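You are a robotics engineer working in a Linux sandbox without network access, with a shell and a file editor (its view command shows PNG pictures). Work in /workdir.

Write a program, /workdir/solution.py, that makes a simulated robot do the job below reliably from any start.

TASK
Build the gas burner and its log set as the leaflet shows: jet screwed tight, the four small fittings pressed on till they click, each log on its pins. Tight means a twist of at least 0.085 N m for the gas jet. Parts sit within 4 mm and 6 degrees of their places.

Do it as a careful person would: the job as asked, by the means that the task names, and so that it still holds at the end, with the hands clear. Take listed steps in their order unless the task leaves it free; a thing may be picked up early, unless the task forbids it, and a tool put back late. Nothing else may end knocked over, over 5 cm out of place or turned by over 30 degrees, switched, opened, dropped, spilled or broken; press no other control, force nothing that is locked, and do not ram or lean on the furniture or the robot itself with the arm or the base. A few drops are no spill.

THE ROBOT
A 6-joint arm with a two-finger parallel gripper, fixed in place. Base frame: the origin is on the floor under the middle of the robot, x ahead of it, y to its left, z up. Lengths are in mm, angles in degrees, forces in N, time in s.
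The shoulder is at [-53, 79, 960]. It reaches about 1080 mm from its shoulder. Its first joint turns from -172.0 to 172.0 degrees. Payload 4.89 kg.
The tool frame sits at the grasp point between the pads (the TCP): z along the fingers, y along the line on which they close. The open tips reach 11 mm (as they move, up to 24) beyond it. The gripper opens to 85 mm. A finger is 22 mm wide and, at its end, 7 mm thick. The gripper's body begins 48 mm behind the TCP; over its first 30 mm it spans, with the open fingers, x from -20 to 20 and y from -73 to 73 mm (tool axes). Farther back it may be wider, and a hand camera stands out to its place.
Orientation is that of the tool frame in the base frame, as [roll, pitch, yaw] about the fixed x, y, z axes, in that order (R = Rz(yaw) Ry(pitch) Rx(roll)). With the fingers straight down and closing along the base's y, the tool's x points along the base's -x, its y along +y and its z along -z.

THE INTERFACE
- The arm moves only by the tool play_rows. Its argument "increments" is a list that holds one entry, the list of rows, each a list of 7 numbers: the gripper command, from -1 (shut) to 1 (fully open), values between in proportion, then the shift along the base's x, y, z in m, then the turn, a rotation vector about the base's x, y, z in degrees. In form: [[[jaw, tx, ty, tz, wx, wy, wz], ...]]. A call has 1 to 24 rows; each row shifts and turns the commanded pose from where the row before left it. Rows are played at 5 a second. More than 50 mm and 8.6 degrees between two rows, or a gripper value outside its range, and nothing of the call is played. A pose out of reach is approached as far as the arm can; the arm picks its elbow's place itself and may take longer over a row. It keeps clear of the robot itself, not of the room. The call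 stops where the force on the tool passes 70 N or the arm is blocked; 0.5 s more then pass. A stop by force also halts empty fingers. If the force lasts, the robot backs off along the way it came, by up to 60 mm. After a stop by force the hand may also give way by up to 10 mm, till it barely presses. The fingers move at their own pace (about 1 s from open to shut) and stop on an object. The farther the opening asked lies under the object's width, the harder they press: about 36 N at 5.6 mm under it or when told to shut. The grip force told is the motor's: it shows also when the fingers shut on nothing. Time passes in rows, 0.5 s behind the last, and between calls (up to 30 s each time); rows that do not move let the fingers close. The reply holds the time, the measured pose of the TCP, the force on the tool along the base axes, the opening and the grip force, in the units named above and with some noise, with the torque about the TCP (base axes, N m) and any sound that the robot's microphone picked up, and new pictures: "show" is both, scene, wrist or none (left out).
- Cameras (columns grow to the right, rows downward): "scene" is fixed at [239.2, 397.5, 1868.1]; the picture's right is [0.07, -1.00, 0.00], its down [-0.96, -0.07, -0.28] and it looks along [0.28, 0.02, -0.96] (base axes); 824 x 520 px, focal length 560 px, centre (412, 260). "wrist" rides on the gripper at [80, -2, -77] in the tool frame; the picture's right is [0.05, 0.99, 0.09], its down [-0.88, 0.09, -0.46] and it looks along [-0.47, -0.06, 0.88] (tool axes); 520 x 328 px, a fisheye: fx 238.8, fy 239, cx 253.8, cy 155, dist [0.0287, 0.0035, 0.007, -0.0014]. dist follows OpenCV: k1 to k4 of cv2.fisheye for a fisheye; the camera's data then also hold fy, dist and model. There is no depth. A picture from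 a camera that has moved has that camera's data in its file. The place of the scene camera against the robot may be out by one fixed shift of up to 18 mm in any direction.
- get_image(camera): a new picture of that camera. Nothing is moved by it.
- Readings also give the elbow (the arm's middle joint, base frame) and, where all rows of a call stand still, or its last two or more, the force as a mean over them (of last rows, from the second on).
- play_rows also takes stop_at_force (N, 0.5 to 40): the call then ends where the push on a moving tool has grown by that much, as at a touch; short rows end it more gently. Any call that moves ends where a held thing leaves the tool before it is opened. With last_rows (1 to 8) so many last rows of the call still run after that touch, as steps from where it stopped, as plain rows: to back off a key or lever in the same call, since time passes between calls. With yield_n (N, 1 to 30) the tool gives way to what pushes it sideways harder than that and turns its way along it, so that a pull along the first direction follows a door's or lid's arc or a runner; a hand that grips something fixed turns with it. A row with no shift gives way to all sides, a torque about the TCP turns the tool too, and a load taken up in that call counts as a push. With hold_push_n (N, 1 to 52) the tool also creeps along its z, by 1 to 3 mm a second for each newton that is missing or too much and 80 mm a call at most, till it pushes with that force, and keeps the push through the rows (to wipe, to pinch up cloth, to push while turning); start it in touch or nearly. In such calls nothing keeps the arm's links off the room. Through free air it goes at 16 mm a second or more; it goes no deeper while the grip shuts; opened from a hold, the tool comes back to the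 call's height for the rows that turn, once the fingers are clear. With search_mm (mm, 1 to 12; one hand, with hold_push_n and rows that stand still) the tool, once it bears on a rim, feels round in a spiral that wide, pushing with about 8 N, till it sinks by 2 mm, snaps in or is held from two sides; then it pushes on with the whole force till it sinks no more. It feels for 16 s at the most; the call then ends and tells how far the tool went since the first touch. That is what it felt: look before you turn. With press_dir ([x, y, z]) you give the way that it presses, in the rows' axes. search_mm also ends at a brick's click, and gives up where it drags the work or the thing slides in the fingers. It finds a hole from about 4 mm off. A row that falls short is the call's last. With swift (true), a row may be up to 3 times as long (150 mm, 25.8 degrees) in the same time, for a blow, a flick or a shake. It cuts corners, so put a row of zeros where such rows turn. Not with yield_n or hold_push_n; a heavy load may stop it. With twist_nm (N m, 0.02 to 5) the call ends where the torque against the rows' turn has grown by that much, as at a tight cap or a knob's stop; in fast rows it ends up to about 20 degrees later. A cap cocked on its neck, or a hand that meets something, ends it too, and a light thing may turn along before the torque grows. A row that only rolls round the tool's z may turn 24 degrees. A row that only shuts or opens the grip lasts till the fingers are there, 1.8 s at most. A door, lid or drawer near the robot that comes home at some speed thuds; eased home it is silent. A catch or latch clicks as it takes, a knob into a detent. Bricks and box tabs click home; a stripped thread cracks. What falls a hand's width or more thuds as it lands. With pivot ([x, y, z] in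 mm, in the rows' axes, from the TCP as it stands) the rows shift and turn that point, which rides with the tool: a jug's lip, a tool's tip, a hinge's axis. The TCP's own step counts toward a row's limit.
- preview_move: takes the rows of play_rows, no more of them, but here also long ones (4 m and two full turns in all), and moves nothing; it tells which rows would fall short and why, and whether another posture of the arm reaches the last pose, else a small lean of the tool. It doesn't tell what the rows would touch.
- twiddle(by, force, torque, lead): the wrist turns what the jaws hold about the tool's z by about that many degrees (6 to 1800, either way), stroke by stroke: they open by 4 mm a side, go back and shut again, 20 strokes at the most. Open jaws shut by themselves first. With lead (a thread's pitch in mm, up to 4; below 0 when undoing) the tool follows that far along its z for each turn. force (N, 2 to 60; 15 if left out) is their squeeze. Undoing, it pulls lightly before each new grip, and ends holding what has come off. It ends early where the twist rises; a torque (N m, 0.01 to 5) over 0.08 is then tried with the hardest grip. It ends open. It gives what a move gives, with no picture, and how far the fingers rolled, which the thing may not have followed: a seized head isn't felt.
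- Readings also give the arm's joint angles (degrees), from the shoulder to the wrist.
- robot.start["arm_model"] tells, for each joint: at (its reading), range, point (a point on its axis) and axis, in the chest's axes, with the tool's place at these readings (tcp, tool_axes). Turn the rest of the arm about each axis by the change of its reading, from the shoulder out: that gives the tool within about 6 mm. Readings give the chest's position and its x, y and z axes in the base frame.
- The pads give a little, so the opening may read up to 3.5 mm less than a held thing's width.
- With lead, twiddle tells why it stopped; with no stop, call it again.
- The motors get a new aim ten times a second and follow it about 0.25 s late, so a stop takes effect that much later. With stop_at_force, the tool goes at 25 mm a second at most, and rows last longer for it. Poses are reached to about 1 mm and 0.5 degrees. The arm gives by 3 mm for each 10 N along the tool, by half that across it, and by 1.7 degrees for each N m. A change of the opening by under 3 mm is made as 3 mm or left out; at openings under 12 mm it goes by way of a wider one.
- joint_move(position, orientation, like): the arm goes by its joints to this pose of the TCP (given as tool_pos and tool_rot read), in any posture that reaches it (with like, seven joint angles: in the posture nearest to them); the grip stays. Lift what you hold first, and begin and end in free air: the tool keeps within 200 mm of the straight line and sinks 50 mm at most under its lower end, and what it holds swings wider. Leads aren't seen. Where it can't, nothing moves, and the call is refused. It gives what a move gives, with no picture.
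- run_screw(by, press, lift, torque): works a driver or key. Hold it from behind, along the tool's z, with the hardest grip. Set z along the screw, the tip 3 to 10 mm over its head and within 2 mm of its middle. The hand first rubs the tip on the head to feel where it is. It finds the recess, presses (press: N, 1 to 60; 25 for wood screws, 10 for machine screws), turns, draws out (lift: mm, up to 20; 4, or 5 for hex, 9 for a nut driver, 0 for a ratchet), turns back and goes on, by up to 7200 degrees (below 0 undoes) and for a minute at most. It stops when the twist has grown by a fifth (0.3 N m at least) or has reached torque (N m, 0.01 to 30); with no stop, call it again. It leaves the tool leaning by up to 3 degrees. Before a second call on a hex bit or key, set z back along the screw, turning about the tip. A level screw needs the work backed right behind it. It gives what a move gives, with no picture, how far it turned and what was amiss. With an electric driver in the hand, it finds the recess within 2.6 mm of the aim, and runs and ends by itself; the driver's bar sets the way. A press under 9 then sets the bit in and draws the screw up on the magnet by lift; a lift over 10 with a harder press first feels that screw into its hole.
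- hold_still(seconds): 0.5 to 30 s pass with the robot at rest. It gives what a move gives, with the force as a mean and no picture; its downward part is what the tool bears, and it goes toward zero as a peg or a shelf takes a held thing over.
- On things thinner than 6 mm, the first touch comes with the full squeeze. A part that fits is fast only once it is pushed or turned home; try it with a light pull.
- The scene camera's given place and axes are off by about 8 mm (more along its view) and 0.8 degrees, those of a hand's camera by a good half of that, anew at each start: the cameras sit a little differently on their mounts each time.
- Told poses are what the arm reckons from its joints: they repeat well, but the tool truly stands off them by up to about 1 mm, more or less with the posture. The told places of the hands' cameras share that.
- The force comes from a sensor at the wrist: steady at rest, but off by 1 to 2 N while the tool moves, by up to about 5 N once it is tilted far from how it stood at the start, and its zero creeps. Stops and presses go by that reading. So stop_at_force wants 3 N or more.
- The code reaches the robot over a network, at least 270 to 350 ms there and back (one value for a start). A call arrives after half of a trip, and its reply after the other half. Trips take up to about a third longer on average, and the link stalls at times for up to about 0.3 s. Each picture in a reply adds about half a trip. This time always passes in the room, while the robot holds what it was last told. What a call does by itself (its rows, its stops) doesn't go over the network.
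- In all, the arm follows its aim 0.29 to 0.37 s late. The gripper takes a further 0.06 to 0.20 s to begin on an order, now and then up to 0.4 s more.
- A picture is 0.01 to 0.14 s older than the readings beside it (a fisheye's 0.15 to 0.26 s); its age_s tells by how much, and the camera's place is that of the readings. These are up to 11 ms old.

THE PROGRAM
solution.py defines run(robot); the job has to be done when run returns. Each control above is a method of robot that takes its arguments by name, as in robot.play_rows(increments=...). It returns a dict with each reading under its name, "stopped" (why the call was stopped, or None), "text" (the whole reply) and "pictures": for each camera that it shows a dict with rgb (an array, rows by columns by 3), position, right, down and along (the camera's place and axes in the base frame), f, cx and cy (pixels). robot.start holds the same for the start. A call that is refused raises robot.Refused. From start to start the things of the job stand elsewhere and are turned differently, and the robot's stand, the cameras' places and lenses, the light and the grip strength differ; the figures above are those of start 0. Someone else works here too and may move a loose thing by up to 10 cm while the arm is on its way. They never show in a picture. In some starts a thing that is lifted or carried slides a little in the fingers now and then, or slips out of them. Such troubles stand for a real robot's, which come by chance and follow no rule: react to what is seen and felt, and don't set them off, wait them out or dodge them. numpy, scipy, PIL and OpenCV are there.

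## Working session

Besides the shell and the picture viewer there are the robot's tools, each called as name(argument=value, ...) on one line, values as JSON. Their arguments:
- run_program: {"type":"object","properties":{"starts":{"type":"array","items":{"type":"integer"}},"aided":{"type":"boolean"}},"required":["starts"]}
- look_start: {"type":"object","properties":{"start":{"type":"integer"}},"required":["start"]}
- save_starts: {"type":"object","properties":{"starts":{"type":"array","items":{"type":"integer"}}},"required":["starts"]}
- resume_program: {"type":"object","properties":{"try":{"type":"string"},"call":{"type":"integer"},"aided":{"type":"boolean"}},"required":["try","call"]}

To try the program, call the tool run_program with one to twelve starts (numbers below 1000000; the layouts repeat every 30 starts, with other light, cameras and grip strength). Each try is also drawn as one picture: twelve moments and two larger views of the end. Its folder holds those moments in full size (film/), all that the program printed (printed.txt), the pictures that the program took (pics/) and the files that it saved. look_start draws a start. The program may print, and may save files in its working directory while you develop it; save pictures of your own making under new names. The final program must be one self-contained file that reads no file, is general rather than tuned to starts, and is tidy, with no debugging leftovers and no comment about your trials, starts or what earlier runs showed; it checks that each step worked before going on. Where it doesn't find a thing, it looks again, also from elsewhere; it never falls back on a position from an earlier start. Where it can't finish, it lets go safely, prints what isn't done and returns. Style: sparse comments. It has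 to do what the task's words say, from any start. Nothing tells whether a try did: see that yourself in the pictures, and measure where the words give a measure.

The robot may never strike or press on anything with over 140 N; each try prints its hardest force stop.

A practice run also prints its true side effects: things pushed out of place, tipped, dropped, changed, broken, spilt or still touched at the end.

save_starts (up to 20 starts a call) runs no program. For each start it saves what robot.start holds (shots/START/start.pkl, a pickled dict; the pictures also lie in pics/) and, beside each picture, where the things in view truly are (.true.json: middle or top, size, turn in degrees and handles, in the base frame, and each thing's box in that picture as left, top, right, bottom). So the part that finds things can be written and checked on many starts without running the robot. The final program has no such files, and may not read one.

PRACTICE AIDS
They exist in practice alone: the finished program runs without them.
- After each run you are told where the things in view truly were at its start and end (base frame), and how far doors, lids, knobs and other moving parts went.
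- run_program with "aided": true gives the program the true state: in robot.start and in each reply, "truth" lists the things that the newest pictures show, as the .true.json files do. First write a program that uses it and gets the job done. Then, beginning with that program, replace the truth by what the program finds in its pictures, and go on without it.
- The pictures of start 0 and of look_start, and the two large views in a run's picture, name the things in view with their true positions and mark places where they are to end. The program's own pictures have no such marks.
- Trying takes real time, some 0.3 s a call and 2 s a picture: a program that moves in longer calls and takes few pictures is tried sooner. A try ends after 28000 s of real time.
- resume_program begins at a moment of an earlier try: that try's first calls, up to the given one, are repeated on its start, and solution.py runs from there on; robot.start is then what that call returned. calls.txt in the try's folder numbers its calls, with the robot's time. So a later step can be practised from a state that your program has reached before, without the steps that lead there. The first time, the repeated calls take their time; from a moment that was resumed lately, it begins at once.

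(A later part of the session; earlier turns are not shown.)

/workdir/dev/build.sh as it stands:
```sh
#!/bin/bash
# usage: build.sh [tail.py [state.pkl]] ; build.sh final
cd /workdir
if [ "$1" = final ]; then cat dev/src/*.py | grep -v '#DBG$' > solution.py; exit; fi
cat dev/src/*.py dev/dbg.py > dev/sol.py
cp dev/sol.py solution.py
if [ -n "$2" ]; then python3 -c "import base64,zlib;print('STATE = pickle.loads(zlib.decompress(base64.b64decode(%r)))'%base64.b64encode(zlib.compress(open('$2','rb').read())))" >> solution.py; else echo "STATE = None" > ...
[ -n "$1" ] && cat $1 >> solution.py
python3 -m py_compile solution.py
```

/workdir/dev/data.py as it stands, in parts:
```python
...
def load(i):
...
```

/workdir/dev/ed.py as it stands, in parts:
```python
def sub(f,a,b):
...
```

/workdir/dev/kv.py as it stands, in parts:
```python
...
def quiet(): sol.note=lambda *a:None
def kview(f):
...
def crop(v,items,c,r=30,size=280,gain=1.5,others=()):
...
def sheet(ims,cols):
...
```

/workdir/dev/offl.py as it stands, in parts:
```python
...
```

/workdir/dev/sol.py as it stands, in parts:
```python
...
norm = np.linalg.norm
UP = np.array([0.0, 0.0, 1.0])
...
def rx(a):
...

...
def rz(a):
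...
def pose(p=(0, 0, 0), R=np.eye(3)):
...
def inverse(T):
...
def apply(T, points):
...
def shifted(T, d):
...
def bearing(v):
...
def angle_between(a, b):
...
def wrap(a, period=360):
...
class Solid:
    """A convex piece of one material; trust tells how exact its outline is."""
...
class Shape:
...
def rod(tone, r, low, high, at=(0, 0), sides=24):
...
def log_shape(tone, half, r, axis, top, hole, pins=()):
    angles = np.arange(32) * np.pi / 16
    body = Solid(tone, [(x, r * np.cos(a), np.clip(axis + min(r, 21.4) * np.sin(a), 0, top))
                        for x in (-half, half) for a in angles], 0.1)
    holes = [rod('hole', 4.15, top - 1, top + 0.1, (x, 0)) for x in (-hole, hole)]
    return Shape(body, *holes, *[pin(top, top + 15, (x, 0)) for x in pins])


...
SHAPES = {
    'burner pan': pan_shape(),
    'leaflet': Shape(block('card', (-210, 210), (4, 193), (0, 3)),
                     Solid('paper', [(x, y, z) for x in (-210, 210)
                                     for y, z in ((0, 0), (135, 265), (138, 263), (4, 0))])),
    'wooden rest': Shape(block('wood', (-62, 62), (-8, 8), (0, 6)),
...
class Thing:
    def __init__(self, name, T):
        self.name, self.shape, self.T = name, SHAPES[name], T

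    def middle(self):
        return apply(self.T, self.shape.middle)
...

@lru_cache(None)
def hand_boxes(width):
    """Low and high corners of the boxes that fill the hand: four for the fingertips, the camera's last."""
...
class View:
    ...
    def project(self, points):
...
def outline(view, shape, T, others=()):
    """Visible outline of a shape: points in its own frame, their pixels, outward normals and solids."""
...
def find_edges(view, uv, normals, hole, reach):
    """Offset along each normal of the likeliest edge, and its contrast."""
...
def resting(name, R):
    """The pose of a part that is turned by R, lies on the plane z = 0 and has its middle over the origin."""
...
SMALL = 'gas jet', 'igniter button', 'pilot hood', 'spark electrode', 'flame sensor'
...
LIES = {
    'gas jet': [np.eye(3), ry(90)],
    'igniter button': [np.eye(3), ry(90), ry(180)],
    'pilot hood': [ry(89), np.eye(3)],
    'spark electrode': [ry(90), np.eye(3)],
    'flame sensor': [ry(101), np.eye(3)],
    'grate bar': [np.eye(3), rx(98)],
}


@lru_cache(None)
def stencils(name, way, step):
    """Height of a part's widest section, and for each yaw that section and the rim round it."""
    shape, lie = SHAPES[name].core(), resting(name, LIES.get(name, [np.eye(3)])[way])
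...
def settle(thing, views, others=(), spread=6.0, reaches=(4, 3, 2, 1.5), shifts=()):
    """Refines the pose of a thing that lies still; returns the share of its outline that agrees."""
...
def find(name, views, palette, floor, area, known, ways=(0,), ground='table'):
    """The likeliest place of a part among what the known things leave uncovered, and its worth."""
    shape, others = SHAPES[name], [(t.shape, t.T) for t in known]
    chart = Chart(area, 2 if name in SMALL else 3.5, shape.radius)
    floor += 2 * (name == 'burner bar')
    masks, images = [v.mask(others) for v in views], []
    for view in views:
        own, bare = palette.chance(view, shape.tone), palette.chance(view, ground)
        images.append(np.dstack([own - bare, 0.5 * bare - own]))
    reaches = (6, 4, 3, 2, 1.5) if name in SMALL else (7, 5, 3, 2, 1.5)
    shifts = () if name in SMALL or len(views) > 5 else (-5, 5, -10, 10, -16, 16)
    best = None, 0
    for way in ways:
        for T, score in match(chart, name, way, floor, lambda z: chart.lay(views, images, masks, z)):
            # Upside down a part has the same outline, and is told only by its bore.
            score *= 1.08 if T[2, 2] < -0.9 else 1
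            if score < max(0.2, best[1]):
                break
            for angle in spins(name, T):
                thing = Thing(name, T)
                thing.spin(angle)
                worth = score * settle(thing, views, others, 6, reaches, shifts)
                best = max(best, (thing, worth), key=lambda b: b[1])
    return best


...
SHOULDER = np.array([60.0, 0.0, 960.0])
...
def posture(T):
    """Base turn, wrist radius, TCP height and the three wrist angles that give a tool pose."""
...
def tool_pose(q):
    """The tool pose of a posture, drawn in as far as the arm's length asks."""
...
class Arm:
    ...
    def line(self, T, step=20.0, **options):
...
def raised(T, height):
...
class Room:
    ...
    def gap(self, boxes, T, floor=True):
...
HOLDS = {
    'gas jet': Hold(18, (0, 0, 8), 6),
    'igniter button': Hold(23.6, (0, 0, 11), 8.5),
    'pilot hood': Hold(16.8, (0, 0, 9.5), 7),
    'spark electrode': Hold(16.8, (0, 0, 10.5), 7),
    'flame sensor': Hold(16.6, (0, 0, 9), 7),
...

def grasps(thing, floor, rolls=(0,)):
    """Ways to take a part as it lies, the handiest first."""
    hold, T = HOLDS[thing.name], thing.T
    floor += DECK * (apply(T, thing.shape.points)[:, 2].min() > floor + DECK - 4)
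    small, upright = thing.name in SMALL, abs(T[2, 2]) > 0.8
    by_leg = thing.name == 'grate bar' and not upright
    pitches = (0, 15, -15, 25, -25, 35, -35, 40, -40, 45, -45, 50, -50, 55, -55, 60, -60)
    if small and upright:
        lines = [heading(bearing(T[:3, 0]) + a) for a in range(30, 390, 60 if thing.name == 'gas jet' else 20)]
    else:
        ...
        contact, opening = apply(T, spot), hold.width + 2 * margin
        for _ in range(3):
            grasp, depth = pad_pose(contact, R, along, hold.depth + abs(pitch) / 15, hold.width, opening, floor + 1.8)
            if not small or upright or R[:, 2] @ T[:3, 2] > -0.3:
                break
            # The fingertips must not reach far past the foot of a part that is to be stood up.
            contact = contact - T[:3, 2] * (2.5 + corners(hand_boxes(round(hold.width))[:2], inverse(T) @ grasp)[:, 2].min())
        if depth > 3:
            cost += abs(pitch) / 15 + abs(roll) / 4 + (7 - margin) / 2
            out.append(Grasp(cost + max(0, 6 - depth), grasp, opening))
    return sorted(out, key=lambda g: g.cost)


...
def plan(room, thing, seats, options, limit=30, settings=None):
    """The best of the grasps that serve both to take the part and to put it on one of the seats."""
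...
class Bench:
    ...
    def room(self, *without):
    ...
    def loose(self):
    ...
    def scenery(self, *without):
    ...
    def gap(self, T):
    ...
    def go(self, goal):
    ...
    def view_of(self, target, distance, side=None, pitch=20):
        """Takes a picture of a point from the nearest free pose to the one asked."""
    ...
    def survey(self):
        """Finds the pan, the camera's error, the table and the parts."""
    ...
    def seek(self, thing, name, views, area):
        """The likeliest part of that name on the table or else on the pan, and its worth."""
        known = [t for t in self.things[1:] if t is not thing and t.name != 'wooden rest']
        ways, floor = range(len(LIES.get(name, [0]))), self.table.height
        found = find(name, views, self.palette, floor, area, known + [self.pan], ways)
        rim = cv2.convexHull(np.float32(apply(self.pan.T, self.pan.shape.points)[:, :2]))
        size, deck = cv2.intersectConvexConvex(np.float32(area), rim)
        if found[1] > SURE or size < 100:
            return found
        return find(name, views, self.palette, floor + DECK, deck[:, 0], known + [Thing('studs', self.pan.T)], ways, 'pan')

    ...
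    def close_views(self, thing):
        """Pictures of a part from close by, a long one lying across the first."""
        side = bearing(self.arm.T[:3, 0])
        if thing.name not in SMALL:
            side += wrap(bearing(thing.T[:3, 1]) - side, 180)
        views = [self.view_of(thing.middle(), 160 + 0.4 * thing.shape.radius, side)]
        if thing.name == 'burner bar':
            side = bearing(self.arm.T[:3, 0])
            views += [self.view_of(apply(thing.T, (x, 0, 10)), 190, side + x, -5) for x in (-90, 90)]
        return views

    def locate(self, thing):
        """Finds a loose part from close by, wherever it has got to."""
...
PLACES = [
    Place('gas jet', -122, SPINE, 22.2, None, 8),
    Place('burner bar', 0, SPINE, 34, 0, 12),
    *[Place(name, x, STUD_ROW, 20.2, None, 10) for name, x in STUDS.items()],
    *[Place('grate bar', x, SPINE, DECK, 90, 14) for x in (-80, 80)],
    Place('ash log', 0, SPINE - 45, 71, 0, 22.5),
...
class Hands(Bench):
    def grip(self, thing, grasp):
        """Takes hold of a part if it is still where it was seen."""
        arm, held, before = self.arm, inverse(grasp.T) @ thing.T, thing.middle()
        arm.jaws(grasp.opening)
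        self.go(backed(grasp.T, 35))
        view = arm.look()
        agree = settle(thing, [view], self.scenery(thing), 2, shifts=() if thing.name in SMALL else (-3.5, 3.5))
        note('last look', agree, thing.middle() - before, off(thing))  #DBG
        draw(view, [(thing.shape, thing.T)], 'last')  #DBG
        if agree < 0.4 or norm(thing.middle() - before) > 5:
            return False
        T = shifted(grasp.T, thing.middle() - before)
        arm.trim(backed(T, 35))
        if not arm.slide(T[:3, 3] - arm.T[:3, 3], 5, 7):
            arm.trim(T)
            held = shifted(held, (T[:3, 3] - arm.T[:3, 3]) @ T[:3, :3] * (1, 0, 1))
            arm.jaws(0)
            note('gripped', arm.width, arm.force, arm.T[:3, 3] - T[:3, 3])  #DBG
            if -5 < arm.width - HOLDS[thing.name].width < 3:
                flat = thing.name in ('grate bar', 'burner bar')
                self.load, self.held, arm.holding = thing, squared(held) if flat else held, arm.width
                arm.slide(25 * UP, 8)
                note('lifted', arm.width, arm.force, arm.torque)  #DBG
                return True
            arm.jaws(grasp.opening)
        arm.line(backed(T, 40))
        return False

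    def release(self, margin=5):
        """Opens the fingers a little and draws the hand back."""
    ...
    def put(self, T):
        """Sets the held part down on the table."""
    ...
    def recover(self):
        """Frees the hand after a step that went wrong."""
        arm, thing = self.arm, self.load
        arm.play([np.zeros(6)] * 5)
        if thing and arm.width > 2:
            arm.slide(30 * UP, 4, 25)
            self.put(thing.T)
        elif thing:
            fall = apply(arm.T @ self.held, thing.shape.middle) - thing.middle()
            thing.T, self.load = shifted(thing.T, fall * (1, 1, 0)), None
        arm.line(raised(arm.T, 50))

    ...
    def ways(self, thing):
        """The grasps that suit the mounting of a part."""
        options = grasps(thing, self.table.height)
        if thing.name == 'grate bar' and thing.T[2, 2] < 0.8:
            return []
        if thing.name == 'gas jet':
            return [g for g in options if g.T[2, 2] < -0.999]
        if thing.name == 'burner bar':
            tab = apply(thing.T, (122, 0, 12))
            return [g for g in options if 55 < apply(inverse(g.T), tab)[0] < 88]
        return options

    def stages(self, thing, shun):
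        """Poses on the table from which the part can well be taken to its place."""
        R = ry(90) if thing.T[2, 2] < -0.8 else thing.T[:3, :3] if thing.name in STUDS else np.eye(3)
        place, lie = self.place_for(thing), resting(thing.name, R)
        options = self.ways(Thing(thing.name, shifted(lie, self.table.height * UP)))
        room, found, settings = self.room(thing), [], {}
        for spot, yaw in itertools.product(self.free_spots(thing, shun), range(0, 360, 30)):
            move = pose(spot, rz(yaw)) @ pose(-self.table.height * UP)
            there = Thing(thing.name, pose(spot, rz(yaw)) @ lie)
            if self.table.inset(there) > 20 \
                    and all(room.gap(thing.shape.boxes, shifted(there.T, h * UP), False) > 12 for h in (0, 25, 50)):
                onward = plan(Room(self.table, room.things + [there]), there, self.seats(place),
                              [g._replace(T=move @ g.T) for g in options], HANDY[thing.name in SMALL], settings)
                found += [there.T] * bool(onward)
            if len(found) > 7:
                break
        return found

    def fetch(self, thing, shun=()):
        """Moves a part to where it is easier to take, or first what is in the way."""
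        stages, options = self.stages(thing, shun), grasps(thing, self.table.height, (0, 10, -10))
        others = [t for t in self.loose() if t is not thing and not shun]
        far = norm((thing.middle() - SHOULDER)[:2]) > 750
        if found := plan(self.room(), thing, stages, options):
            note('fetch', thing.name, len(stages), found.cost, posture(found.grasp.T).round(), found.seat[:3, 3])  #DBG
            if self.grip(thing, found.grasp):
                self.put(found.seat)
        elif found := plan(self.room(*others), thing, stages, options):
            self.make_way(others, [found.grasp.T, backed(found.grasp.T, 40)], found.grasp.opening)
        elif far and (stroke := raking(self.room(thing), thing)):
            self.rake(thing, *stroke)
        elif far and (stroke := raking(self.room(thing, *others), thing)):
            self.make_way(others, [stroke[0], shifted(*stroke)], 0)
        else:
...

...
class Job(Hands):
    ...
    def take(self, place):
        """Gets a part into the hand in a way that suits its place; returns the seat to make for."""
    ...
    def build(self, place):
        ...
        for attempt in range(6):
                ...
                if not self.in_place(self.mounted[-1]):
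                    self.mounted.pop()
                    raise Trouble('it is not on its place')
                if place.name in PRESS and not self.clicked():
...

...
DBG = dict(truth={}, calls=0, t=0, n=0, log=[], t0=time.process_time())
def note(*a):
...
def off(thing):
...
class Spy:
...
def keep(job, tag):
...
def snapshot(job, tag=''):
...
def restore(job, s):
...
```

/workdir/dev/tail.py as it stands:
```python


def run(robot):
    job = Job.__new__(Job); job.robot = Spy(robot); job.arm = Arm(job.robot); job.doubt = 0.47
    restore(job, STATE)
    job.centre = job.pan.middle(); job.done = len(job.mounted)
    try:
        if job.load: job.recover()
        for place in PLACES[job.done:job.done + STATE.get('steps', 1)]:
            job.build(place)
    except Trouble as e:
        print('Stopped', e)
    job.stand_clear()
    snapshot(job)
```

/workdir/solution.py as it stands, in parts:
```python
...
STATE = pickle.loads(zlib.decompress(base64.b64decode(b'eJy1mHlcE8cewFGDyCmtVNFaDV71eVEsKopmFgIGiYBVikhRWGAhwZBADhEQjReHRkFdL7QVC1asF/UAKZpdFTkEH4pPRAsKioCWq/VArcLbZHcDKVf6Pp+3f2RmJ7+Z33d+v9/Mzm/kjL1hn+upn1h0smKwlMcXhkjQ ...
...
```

```bash
cd /workdir && cut -c1-220 runs/039_start62/notes.txt | grep -v TOUCH
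```

```text
[420 938s cpu1] spot ash log 0.47 off [-0.7  0.   0.5] yaw 136.0 tilt 0
[420 938s cpu1] roll 20.00
[425 952s cpu2] width 42.80
[428 961s cpu2] short -0.30
[432 969s cpu2] TRUTH {'name': 'ash log', 'centre': [738.0, -118.0, 757.0], 'size': [230.0, 40.0, 49.0], 'yaw': 136.0, 'tilt': 51, 'foot_top_z': [726.0, 788.0]} expected [ 737.59 -118.62  756.49] 51.90 730.91
[432 969s cpu2] roll 25.00
[439 983s cpu2] width 39.30
[440 985s cpu2]    > play_rows stopped in row 4: the held thing left the tool; the commanded pose is now the measured one {} [0.6, 0.7, 0.1] 14.40
[442 991s cpu2] short 9.89
[446 999s cpu2] TRUTH {'name': 'ash log', 'centre': [774.0, -78.0, 746.0], 'size': [230.0, 40.0, 49.0], 'yaw': 138.0, 'tilt': 123, 'foot_top_z': [716.0, 776.0]} expected [ 737.84 -118.64  758.67] 102.90 730.91
[446 999s cpu3] roll 25.00
[452 1012s cpu3] width 41.60
[455 1020s cpu3] short 6.63
[459 1028s cpu3] TRUTH {'name': 'ash log', 'centre': [767.0, -85.0, 746.0], 'size': [230.0, 40.0, 49.0], 'yaw': 136.0, 'tilt': 123, 'foot_top_z': [716.0, 776.0]} expected [774.42 -79.12 762.24] 174.89 730.91
[459 1028s cpu3] roll 25.00
[463 1039s cpu3] width 42.00
[466 1047s cpu3] short 2.43
[470 1055s cpu3] TRUTH {'name': 'ash log', 'centre': [761.0, -94.0, 746.0], 'size': [230.0, 40.0, 49.0], 'yaw': 136.0, 'tilt': 123, 'foot_top_z': [716.0, 776.0]} expected [768.28 -85.08 758.04] 174.90 730.91
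[473 1064s cpu3] spot birch log 0.84 off [ 0.3 -0.1  0. ] yaw -167.0 tilt 0
[473 1064s cpu4] roll 15.00
[477 1076s cpu4] width 30.40
[480 1085s cpu4] short 0.62
[482 1089s cpu4]    > play_rows  {'out of reach, approached as far as the arm can': 'row 4 (row 4: joint 3 at its end (1 is at the shoulder); short by 10.0 mm and 0.0 degrees)'} [0.7, 0.7, 0.4] 39.30
[484 1092s cpu4] TRUTH {'name': 'birch log', 'centre': [103.0, -755.0, 743.0], 'size': [149.0, 29.0, 24.0], 'yaw': -167.0, 'tilt': 0, 'foot_top_z': [731.0, 755.0]} expected [ 105.94 -765.92  746.77] 44.90 730.91
[486 1099s cpu4] spot charred log 1.20 off [-0.6  0.   0. ] yaw -139.0 tilt 0
[486 1099s cpu5] roll 15.00
[490 1110s cpu5] width 30.40
[492 1114s cpu5]    > play_rows  {'out of reach, approached as far as the arm can': 'row 6 (row 6: joint 3 at its end (1 is at the shoulder); short by 2.0 mm and 5.0 degrees)'} [0.6, 0.3, -0.1] 30.40
[493 1118s cpu5] short -2.55
[495 1122s cpu5]    > play_rows  {'out of reach, approached as far as the arm can': 'row 4 (row 4: joint 3 at its end (1 is at the shoulder); short by 9.0 mm and 0.0 degrees)'} [0.0, 0.6, -0.6] 39.30
[497 1125s cpu5] TRUTH {'name': 'charred log', 'centre': [467.0, -775.0, 743.0], 'size': [140.0, 29.0, 24.0], 'yaw': -139.0, 'tilt': 0, 'foot_top_z': [731.0, 755.0]} expected [ 470.34 -779.69  746.15] 24.30 730.91
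[500 1133s cpu5] spot oak log 0.80 off [-0.2 -0.7  0.5] yaw -27.0 tilt 0
[500 1133s cpu5] roll 15.00
[504 1146s cpu5] width 48.40
[507 1154s cpu5] short 0.27
[511 1162s cpu6] TRUTH {'name': 'oak log', 'centre': [883.0, -105.0, 755.0], 'size': [280.0, 46.0, 49.0], 'yaw': -28.0, 'tilt': 0, 'foot_top_z': [731.0, 780.0]} expected [896.32 -82.22 759.79] 51.80 730.91
[511 1162s cpu6] snapshot 
```

```bash
cd /workdir && cat > dev/e1.py <<'P'
import sys,re,glob; sys.path.insert(0,'dev')
from ed import *
sub('02',"holes = [rod('hole', 4.15, top - 1, top + 0.1, (x, 0)) for x in (-hole, hole)]","holes = [rod('hole', 4.15, *span, (x, 0)) for x in (-hole, hole) for span in ((top - 1, top + 0.1), (-0.1, 1))]")
sub('02',"""        self.name, self.shape, self.T = name, SHAPES[name], T
""","""        self.name, self.shape, self.T = name, SHAPES[name], T
        self.fell = False
""")
sub('04',"""    'grate bar': [np.eye(3), rx(98)],
""","""    'grate bar': [np.eye(3), rx(98)],
    'burner bar': [rx(a) for a in (0, 90, -90, 180)],
    'oak log': [rx(a) for a in (0, 48, 90, 124)],
    'ash log': [rx(a) for a in (0, 52, 90, 123)],
    'birch log': [rx(a) for a in (0, 52, 90, 128, 180)],
    'charred log': [rx(a) for a in (0, 52, 90, 128, 180)],
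""")
sub('04',"""@lru_cache(None)
def stencils""",'''def roll_of(thing):
    """How far a log or the burner bar has rolled over."""
    angle = np.degrees(np.arctan2(thing.T[2, 1], thing.T[2, 2]))
    return angle if abs(angle) > 30 and thing.name not in (*SMALL, 'grate bar') else 0


@lru_cache(None)
def stencils''')
sub('04',"score *= 1.08 if T[2, 2] < -0.9 else 1","score *= 1.08 if name in SMALL and T[2, 2] < -0.9 else 1")
sub('06',"def grasps(thing, floor, rolls=(0,)):\n    \"\"\"Ways to take a part as it lies, the handiest first.\"\"\"","def grasps(thing, floor, rolls=(0,)):\n    \"\"\"Ways to take a part as it lies, the handiest first; the first of the rolls is preferred.\"\"\"")
sub('06',"abs(roll) / 4","abs(abs(roll) - rolls[0]) / 4")
sub('07',"ways, floor = range(len(LIES.get(name, [0]))), self.table.height","ways, floor = range(len(LIES[name]) if name in SMALL or thing.fell else 1), self.table.height")
sub('07',"        if thing.name == 'burner bar':\n            side = bearing","        if thing.name == 'burner bar':\n            side = bearing")
sub('08',"""            thing.T, self.load = shifted(thing.T, fall * (1, 1, 0)), None
""","""            thing.T, thing.fell, self.load = shifted(thing.T, fall * (1, 1, 0)), True, None
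""")
sub('09',"                    self.mounted.pop()\n","                    self.mounted.pop().fell = True\n")
sub('08',"if -5 < arm.width - HOLDS[thing.name].width < 3:","if abs(arm.width + 1 - HOLDS[thing.name].width) < (14 if roll_of(thing) else 4):")
sub('08',"if thing.name == 'grate bar' and thing.T[2, 2] < 0.8:","if thing.name not in SMALL and thing.T[2, 2] < 0.8:")
sub('08',"""        room, found, settings = self.room(thing), [], {}
""","""        room, found, settings = self.room(thing), [], {}
        # A part that has rolled over is turned back by no more than 60 degrees at a time.
        laid = resting(thing.name, R @ rx(roll_of(thing) - np.clip(roll_of(thing), -60, 60)))
""")
sub('08',"found += [there.T] * bool(onward)","found += [pose(spot, rz(yaw)) @ laid] * bool(onward)")
sub('08',"""        stages, options = self.stages(thing, shun), grasps(thing, self.table.height, (0, 10, -10))
""","""        rolls = (20, -20, 10, -10, 0) if roll_of(thing) else (0, 10, -10)
        stages, options = self.stages(thing, shun), grasps(thing, self.table.height, rolls)
""")
P
python3 dev/e1.py; cat > dev/ex1.py <<'P'


def truth_of(job, thing, n=1):
    side = bearing(job.arm.T[:3, 0]); side += wrap(bearing(thing.T[:3, 1]) - side, 180)
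    half = thing.shape.box[1, 0]
    for x, d, s, p in ((0, 160 + 0.4 * half, side, 20), (0, 160 + 0.4 * half, side, -15), (half, 170, bearing(thing.T[:3, 0]), -25), (-half, 170, bearing(-thing.T[:3, 0]), -25))[:n]:
        v = job.view_of(apply(thing.T, (x * 0.7, 0, 12)), d, s, p); keep(job, 'lie%d' % job.things.index(thing))
    t = min(DBG['truth'][thing.name], key=lambda t: norm(thing.middle() - t['centre']))
    note('TRUTH', t['name'], t['centre'], t['yaw'], t['tilt'], 'expected', thing.middle(), angle_between(thing.T[:3, 2], UP))
    x = thing.T[:3, 0]
    thing.T = pose([*t['centre'][:2], job.table.height], rz(bearing(x) + wrap(t['yaw'] - bearing(x), 90))) @ resting(thing.name, rx(t['tilt']))
    return t


def run(robot):
    job = Job.__new__(Job); job.robot = Spy(robot); arm = job.arm = Arm(job.robot); job.doubt = 0.47
    restore(job, STATE)
    job.centre = job.pan.middle(); job.done = len(job.mounted)
    for name, goals in (('birch log', (58, 100, 135, 180, 120, 68, 30)), ('charred log', (58, 100, 135, 180, 120, 68, 30)), ('oak log', (75, 124, 64, 30))):
        thing = min((t for t in job.things if t.name == name), key=lambda t: norm(t.middle() - SHOULDER))
        job.locate(thing)
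        tilt = truth_of(job, thing, 4)['tilt']
        try:
            for goal in goals:
                goal = tilt + np.clip(goal - tilt, -75, 75)
                keepT = thing.T; thing.T = pose([*thing.middle()[:2], job.table.height]) @ resting(name, np.eye(3))
                stages = [s @ inverse(resting(name, np.eye(3))) @ resting(name, rx(goal)) for s in job.stages(thing, ())]
                thing.T = keepT
                found = plan(job.room(), thing, stages, grasps(thing, job.table.height, (20, -20, 15, -15, 10, -10, 0)))
                note('rolls', angle_between(found.grasp.T[:3, 2], -UP), angle_between((found.seat @ inverse(thing.T) @ found.grasp.T)[:3, 2], -UP), found.cost)
                try:
                    if job.grip(thing, found.grasp):
                        job.put(found.seat)
                except Trouble as e:
                    note('ERR', e); job.recover()
                tilt = truth_of(job, thing, 4)['tilt']
        except Exception as e:
            note('ERR', repr(e))
    snapshot(job)
P
dev/build.sh dev/ex1.py runs/036_start62/s0324.pkl
```

```text
(no output)
```

resume_program(try="036_start62", call=324, aided=true)

```text
start 62: the program ran to its end; ended at 979 s after 87 calls; force stops 0; side effects: none; picture: runs/040_start62/film.png
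truly, at the start (base frame, mm): burner bar middle [621.0, -212.0, 745.0], turned -49.0 degrees; grate bar middle [278.0, -549.0, 770.0], turned -114.0 degrees; grate bar middle [167.0, -612.0, 770.0], turned -167.0 degrees; oak log middle [894.0, -83.0, 755.0], turned -26.0 degrees; ash log middle [738.0, -119.0, 755.0], turned 136.0 degrees; birch log middle [106.0, -766.0, 743.0], turned -167.0 degrees; charred log middle [472.0, -781.0, 743.0], turned -139.0 degrees; birch log middle [331.0, -725.0, 743.0], turned -135.0 degrees; gas jet middle [55.0, -673.0, 740.0], turned 7.0 degrees; pilot hood middle [279.0, -381.0, 739.0], turned 104.0 degrees; spark electrode middle [400.0, -631.0, 739.0], turned -2.0 degrees; flame sensor middle [285.0, -486.0, 738.0], turned 137.0 degrees; igniter button middle [495.0, -630.0, 741.0], turned -89.0 degrees; burner pan middle [506.0, -397.0, 756.0], turned -133.0 degrees
truly, at the end (base frame, mm): burner bar middle [521.0, -407.0, 776.0], turned -133.0 degrees; grate bar middle [573.0, -351.0, 786.0], turned 48.0 degrees; grate bar middle [167.0, -612.0, 770.0], turned -167.0 degrees; oak log middle [894.0, -83.0, 755.0], turned -26.0 degrees; ash log middle [738.0, -119.0, 755.0], turned 136.0 degrees; birch log middle [95.0, -713.0, 744.0], turned -166.0 degrees; charred log middle [298.0, -601.0, 743.0], turned -60.0 degrees; birch log middle [331.0, -725.0, 743.0], turned -135.0 degrees; pilot hood middle [500.0, -276.0, 769.0], turned 63.0 degrees; spark electrode middle [470.0, -309.0, 771.0], turned -178.0 degrees; flame sensor middle [439.0, -342.0, 773.0], turned 168.0 degrees; igniter button middle [368.0, -420.0, 761.0], turned 79.0 degrees; wooden rest middle [661.0, -229.0, 735.0], turned -152.0 degrees
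```

```bash
cd /workdir && cut -c1-150 runs/040_start62/notes.txt | grep 'TRUTH\|ERR\|rolls\|put\|last\|reach' | sed 's/ cpu[0-9]*//; s/ off.*//'
```

```text
[336 771s] TRUTH birch log [106.0, -766.0, 743.0] -167.00 0 expected [ 106.   -766.53  743.01] 0.00
[336 771s] rolls 15.00 43.00 9.90
[340 788s] last look 0.99 [ 0.05 -0.52 -0.  ]
[348 802s] ERR the part slipped out of the fingers
[359 831s] TRUTH birch log [106.0, -766.0, 767.0] -167.00 0 expected [ 102.82 -761.2   743.01] 0.00
[359 831s] ERR AttributeError("'NoneType' object has no attribute 'grasp'")
[371 862s] TRUTH charred log [472.0, -781.0, 743.0] -139.00 0 expected [ 471.79 -780.96  743.01] 0.00
[371 862s] rolls 15.00 43.00 9.83
[375 885s] last look 1.00 [-0.26 -0.1  -0.  ]
[388 910s] put 1.00 [-0.5  0.1 -0.4]
[399 940s] TRUTH charred log [298.0, -601.0, 743.0] -60.00 0 expected [ 311.84 -592.51  747.03] 57.78
[399 940s] ERR AttributeError("'NoneType' object has no attribute 'grasp'")
[411 979s] TRUTH oak log [894.0, -83.0, 755.0] -26.00 0 expected [893.97 -83.39 755.51] 0.00
[411 979s] ERR AttributeError("'NoneType' object has no attribute 'grasp'")
```

```bash
cd /workdir && awk -F'[][ ]' '($2>=340 && $2<=352) || ($2>=375 && $2<=392)' runs/040_start62/notes.txt | cut -c1-200; python3 - <<'P'
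import pickle,numpy as np
for c,n,k,r in pickle.load(open('runs/040_start62/log.pkl','rb')):
    if 344<=c<=351 or 386<=c<=391:
        print(c,n,r['tool_pos'],r['tool_rot'],r['ft_force'],r['ft_torque'],r['width'])
P
cat > dev/t1.py <<'P'
from kv import *
ims=[]
for f in sorted(glob.glob('runs/040_start62/k*_lie*.pkl'))[:12]:
    j,v,st=kview(f); t=j.things[int(f.split('lie')[1][:-4])]
    k=len(ims)%4; c=v.project(apply(t.T,((0,0,60,-60)[k],0,12)))
    ims.append(crop(v,[],c,(110,110,60,60)[k],360,1.2))
sheet(ims,4)
P
python3 dev/t1.py
```

```text
[340 788s cpu7] last look 0.99 [ 0.05 -0.52 -0.  ] off [ 0.1 -0.5  0. ] yaw -167.0 tilt 0
[346 799s cpu7] gripped 30.40 [ 0.1  0.8 -1. ] [-0.55  0.5  -0.21]
[347 801s cpu7] lifted 30.40 [-0.1  0.4 -1.9] [-0.05 -0.05  0.03]
[348 802s cpu7]    > play_rows stopped in row 5: the held thing left the tool; the commanded pose is now the measured one {} [-0.5, 0.2, -1.0] 0.00
[348 802s cpu7] ERR the part slipped out of the fingers
[375 885s cpu24] last look 1.00 [-0.26 -0.1  -0.  ] off [-0.3 -0.1  0. ] yaw -139.0 tilt 0
[380 894s cpu24] gripped 30.40 [0.4 0.7 0.2] [-0.22  0.56  0.49]
[381 896s cpu24] lifted 30.40 [ 0.3  0.7 -1.7] [-0.11 -0.02 -0.01]
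[383 902s cpu24] measure 4 [ 0.19 -0.43  0.53] [-0.12  0.14  0.  ] 0.90 off [-0.3 -0.5  0.6] yaw -60.0 tilt 56
[388 910s cpu24]    > play_rows stopped in row 6: TOUCH {} [-0.5, 0.1, -0.4] 30.00
[388 910s cpu24] put 1.00 [-0.5  0.1 -0.4]
344 play_rows [105.6, -761.1, 761.3] [165.0, 0.1, 12.9] [0.1, 0.9, -0.7] [-0.13, -0.02, 0.02] 42.4
345 play_rows [104.3, -760.9, 761.4] [165.0, 0.1, 12.9] [0.7, 0.6, -0.9] [-0.08, 0.06, 0.02] 42.4
346 play_rows [104.3, -760.8, 761.5] [164.9, 0.1, 12.9] [0.1, 0.8, -1.0] [-0.1, -0.06, 0.03] 30.4
347 play_rows [104.3, -760.7, 785.5] [165.0, 0.1, 12.9] [-0.1, 0.4, -1.9] [-0.05, -0.05, 0.03] 30.4
348 play_rows [102.1, -756.8, 852.1] [167.9, 4.1, 18.5] [-0.5, 0.2, -1.0] [-0.04, -0.1, 0.06] 0.0
349 play_rows [102.3, -756.8, 852.2] [168.0, 4.1, 18.5] [0.2, 0.1, -0.9] [0.0, 0.01, 0.03] 0.0
350 play_rows [102.1, -756.4, 902.1] [168.0, 4.1, 18.5] [0.3, 0.7, -1.2] [-0.08, 0.01, 0.02] 0.0
351 play_rows [97.2, -796.6, 826.6] [179.9, -20.0, 103.0] [0.8, 0.4, 1.3] [-0.1, 0.13, 0.07] 0.0
386 play_rows [323.8, -585.5, 786.8] [-137.1, -0.1, 119.8] [-0.5, 0.1, -2.0] [0.02, 0.08, 0.15] 30.0
387 play_rows [323.9, -585.7, 767.5] [-137.1, -0.1, 119.8] [-0.9, 0.5, -1.3] [0.01, -0.01, 0.24] 30.0
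388 play_rows [323.9, -585.5, 761.9] [-137.1, 0.0, 119.8] [-0.5, 0.1, -0.4] [-0.03, 0.01, 0.18] 30.0
389 play_rows [323.7, -585.5, 762.5] [-137.1, 0.0, 119.8] [-0.7, 0.1, 1.7] [0.03, 0.09, 0.14] 40.0
390 play_rows [347.2, -572.0, 790.8] [-137.1, 0.0, 119.8] [-0.8, -0.1, -1.6] [0.04, 0.05, 0.16] 39.6
391 play_rows [276.3, -597.6, 828.9] [179.9, -20.0, 30.0] [0.6, 0.4, 0.3] [-0.03, 0.06, -0.01] 39.6
```

View /workdir/dev/v.png

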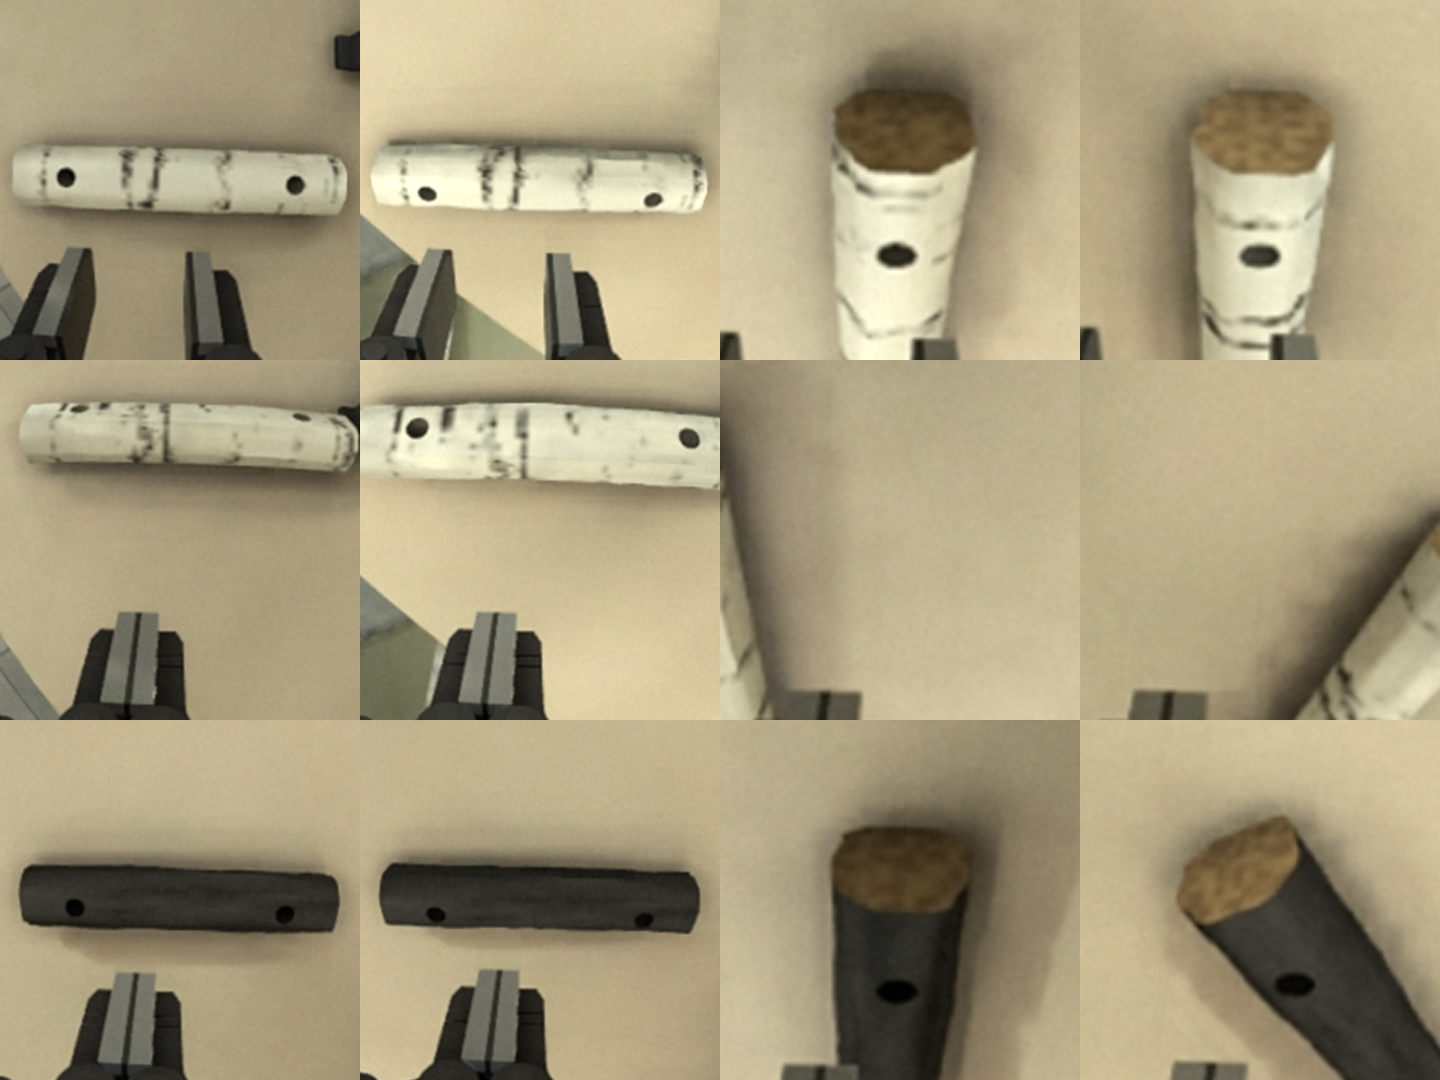

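```bash
cd /workdir && cat > dev/t1.py <<'P'
from kv import *
import random
quiet()
D={'oak log':('oak',139.7,23,34.2,80,(-100,0,100)),'ash log':('ash',114.8,20,34.2,80,(-58,0,58)),'birch log':('white',74.6,14.3,24.2,49.7,()),'charred log':('iron',69.8,14.4,24.2,45,())}
def octa(n,a,b,trust=0.1):
    tone,half,r,top,hole,pins=D[n]
    body=Solid(tone,[(x,sy*y*r,top/2*(1+sz*z)) for x in(-half,half) for sy in(1,-1) for sz in(1,-1) for y,z in((1,a),(b,1))],trust)
    return Shape(body,*SHAPES[n].solids[1:])
V={n:[] for n in D}
for f in glob.glob('runs/03[68]_start*/k*_spot*.pkl')+glob.glob('runs/03[68]_start*/k*_check*.pkl'):
    if 'start104' in f or 'start62' in f: continue
    i=int(f.split('spot' if 'spot' in f else 'check')[1][:-4])
    if i not in (2,3,7,8,9): continue
    j,v,st=kview(f); t=j.things[i]
    if t.name in D and len(V[t.name])<30: V[t.name].append((j,v,t))
for n in D:
    o=[]
    for ab in [None]+[(a,b) for a in(0.3,0.44) for b in(0.45,0.55,0.63)]:
        sh=SHAPES[n] if ab is None else octa(n,*ab); A=[];E=[]
        for j,v,t in V[n]:
            th=Thing(n,t.T); th.shape=sh; oth=j.scenery(t); A.append(settle(th,[v],oth))
            p,uv,nn,so=outline(v,sh,th.T,oth); m=np.array([s is sh.solids[0] for s in so])
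            if m.any():
                of,c=find_edges(v,uv[m],nn[m],np.zeros(m.sum(),bool),3); E.append(np.mean(abs(of)))
        o.append(f'{ab} {np.mean(A):.3f} {np.mean(E):.2f} |')
    print(n,*o)
P
python3 dev/t1.py
```

```text
oak log None 0.759 0.40 | (0.3, 0.45) 0.759 0.62 | (0.3, 0.55) 0.758 0.64 | (0.3, 0.63) 0.756 0.70 | (0.44, 0.45) 0.750 0.88 | (0.44, 0.55) 0.750 0.90 | (0.44, 0.63) 0.749 0.94 |
ash log None 0.689 0.66 | (0.3, 0.45) 0.680 0.84 | (0.3, 0.55) 0.681 0.85 | (0.3, 0.63) 0.677 0.91 | (0.44, 0.45) 0.671 1.11 | (0.44, 0.55) 0.669 1.13 | (0.44, 0.63) 0.669 1.16 |
birch log None 0.950 0.58 | (0.3, 0.45) 0.943 0.82 | (0.3, 0.55) 0.945 0.83 | (0.3, 0.63) 0.947 0.86 | (0.44, 0.45) 0.938 1.05 | (0.44, 0.55) 0.934 1.06 | (0.44, 0.63) 0.936 1.10 |
charred log None 0.941 0.40 | (0.3, 0.45) 0.938 0.66 | (0.3, 0.55) 0.937 0.67 | (0.3, 0.63) 0.938 0.69 | (0.44, 0.45) 0.927 0.88 | (0.44, 0.55) 0.927 0.90 | (0.44, 0.63) 0.926 0.92 |
```

```bash
cd /workdir && cat > dev/e1.py <<'P'
import sys,re,glob; sys.path.insert(0,'dev')
from ed import *
sub('04',"'birch log': [rx(a) for a in (0, 52, 90, 128, 180)]","'birch log': [rx(a) for a in (0, 52, 90)]")
sub('04',"'charred log': [rx(a) for a in (0, 52, 90, 128, 180)]","'charred log': [rx(a) for a in (0, 52, 90)]")
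sub('08',"no more than 60 degrees","no more than 55 degrees")
sub('08',"-60, 60)","-55, 55)")
sub('dev/tail.py',"    try:\n","    for t in job.loose(): t.fell = t.name == PLACES[job.done].name\n    try:\n")
P
python3 dev/e1.py; ls runs/038_start104/k0342*; dev/build.sh dev/tail.py runs/038_start104/k0342_spot*.pkl
```

```text
runs/038_start104/k0342_spot3.pkl
```

resume_program(try="038_start104", call=342, aided=true)

```text
start 104: the program ran to its end; ended at 925 s after 58 calls; force stops 0; side effects: none; picture: runs/041_start104/film.png
truly, at the start (base frame, mm): burner bar middle [365.0, 673.0, 752.0], turned 44.0 degrees; grate bar middle [849.0, 483.0, 778.0], turned 22.0 degrees; grate bar middle [586.0, 253.0, 778.0], turned 11.0 degrees; oak log middle [162.0, 841.0, 764.0], turned 35.0 degrees; ash log middle [222.0, 719.0, 764.0], turned 57.0 degrees; birch log middle [700.0, 218.0, 751.0], turned 35.0 degrees; charred log middle [828.0, 187.0, 751.0], turned -150.0 degrees; birch log middle [787.0, 364.0, 751.0], turned -50.0 degrees; gas jet middle [594.0, 678.0, 749.0], turned -93.0 degrees; pilot hood middle [719.0, 447.0, 748.0], turned 105.0 degrees; spark electrode middle [655.0, 348.0, 748.0], turned 101.0 degrees; flame sensor middle [378.0, 438.0, 746.0], turned -77.0 degrees; igniter button middle [701.0, 519.0, 750.0], turned -31.0 degrees
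truly, at the end (base frame, mm): burner bar middle [497.0, 547.0, 784.0], turned -47.0 degrees; grate bar middle [554.0, 487.0, 794.0], turned 133.0 degrees; grate bar middle [445.0, 604.0, 794.0], turned -47.0 degrees; oak log middle [162.0, 841.0, 764.0], turned 35.0 degrees; ash log middle [467.0, 515.0, 836.0], turned -46.0 degrees; birch log middle [700.0, 218.0, 751.0], turned 35.0 degrees; charred log middle [828.0, 187.0, 751.0], turned -150.0 degrees; birch log middle [787.0, 364.0, 751.0], turned -50.0 degrees; pilot hood middle [365.0, 536.0, 777.0], turned 175.0 degrees; spark electrode middle [396.0, 503.0, 779.0], turned -64.0 degrees; flame sensor middle [427.0, 470.0, 781.0], turned -78.0 degrees; igniter button middle [499.0, 394.0, 770.0], turned 48.0 degrees; burner pan middle [486.0, 533.0, 764.0], turned -47.0 degrees; wooden rest middle [340.0, 729.0, 743.0], turned -20.0 degrees; leaflet middle [729.0, 787.0, 872.0], turned -51.0 degrees
ash log: the part slipped out of the fingers
```

```bash
cd /workdir && cut -c1-170 runs/041_start104/notes.txt | grep -v 'register\|aligned\|ease' | sed 's/ cpu[0-9]*//' | head -70
```

```text
[344 771s] spot ash log 0.23 off [ 6.2 -5.4 -0.8] yaw 58.0 tilt 123
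[351 789s] spot ash log 0.70 off [ 0.3  0.4 -0.8] yaw 58.0 tilt 123
[353 802s] spot ash log 0.62 off [ 0.1  0.4 -0.8] yaw 58.0 tilt 123
[353 802s] fetch ash log 8 7.43 [  78.  661.  772.   -7.  109. -159.] [605.22 323.02 753.27]
[356 818s] last look 0.95 [ 0.22 -0.15 -0.  ] off [ 0.3  0.2 -0.8] yaw 58.0 tilt 123
[359 824s] gripped 36.50 [1.1 0.6 2.3] [-0.22 -0.14  0.47]
[360 827s]    > play_rows stopped in row 4: the held thing left the tool; the commanded pose is now the measured one {} [0.3, 0.2, 0.0] 0.00
[360 827s] TROUBLE ash log the part slipped out of the fingers
[364 835s] spot ash log 0.65 off [-0.   0.3 -0.1] yaw 58.0 tilt 90
[364 835s] fetch ash log 8 6.19 [  77.  656.  772.   -7.  109. -160.] [609.57 315.49 746.3 ]
[367 847s] last look 0.85 [-0.19 -0.42 -0.01] off [-0.2 -0.1 -0.1] yaw 58.0 tilt 90
[369 852s] gripped 40.30 [0.2 0.6 0.7] [-0.32 -0.07 -0.12]
[370 854s] lifted 40.30 [ 0.7  0.5 -2.3] [-0.12  0.13 -0.07]
[373 864s] measure 4 [-0.04  1.16  2.07] [-0.24 -0.27  0.03] 0.81 off [ 0.1 -0.4 -0.9] yaw -150.0 tilt 38
[376 870s]    > play_rows stopped in row 6: TOUCH {} [0.4, -0.4, -0.1] 39.60
[376 870s] put -0.29 [ 0.4 -0.4 -0.1]
[380 880s] spot ash log 0.78 off [ 0.3  0.6 -0.5] yaw -150.0 tilt 0
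[380 880s] plan ash log 0.00 [ 18. 520. 766.  -0.  90. 169.] [ 40. 541. 837.   0.  90.  87.]
[383 890s] last look 0.69 [-0.13 -0.26  0.  ] off [ 0.2  0.4 -0.5] yaw -150.0 tilt 0
[386 896s] gripped 40.10 [-0.5  0.6  1.5] [-0.21 -0.38  0.14]
[387 898s] lifted 40.10 [-0.6  1.2 -1.5] [-0.15 -0.09 -0.01]
[389 903s] measure 4 [-0.34  0.01  0.33] [0.29 0.29 0.32] 0.80 off [-0.3  0.4 -0.4] yaw -47.0 tilt 0
[391 907s] snapshot 
[392 907s] measure 4 [-0.24  0.12  0.19] [ 0.15 -0.   -0.05] 0.78 off [ 0.  -0.7 -0.2] yaw -46.0 tilt 1
[392 907s] try 0 0
[394 914s]    > play_rows stopped in row 19: TOUCH {} [-0.5, 0.9, 0.9] 40.10
[399 922s] check ash log [0.31 0.17 0.21] [-0.17  0.08  0.18] 0.76 off [-0.5 -0.7 -0.9] yaw -46.0 tilt 0
[399 922s] snapshot 
[400 924s] snapshot 
```

```bash
cd /workdir && cat > dev/ex1.py <<'P'


def run(robot):
    robot = Spy(robot); job = Job(robot); arm = job.arm
    job.survey(); snapshot(job)
    rng = np.random.default_rng(int(abs(job.pan.T[0, 3]) * 10))
    for name in ('birch log', 'charred log', 'oak log', 'burner bar', 'ash log', 'birch log', 'burner bar'):
        place = [p for p in PLACES if p.name == name][0]
        try:
            job.take(place); thing = job.load
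            opts = [shifted(s, 62 * UP) @ pose(R=rx(a)) @ inverse(job.held) for s in job.stages(thing, ()) for a in rng.permutation([-1, 1]) * rng.uniform(65, 90)]
            T = [T for T in opts if 20 < posture(T)[4] < 160 and abs(posture(T)[3]) < 95 and abs(posture(T)[5]) < 170 and norm(tool_pose(posture(T)) - T) < 1 and posture(T)[1] > 250 and job.gap(T) > 3][0]
            job.go(T); job.release(12); thing.fell = True
            thing.T = pose([*thing.middle()[:2], job.table.height], rz(bearing(thing.T[:3, 0])))
            arm.line(raised(arm.T, 50))
            note('TROUBLE', 'dropped', name); snapshot(job)
        except Exception as e:
            note('TROUBLE', 'setup', repr(e)); job.recover(); continue
        for k in range(3):
            try:
                if k: job.recover()
                job.take(place); thing = job.load
                job.put(job.stages(thing, ())[0])
                note('TROUBLE', 'RIGHTED', off(thing))
                break
            except Trouble as e:
                note('TROUBLE', e)
        else:
            job.recover()
    snapshot(job)
P
dev/build.sh dev/ex1.py
```

```text
(no output)
```

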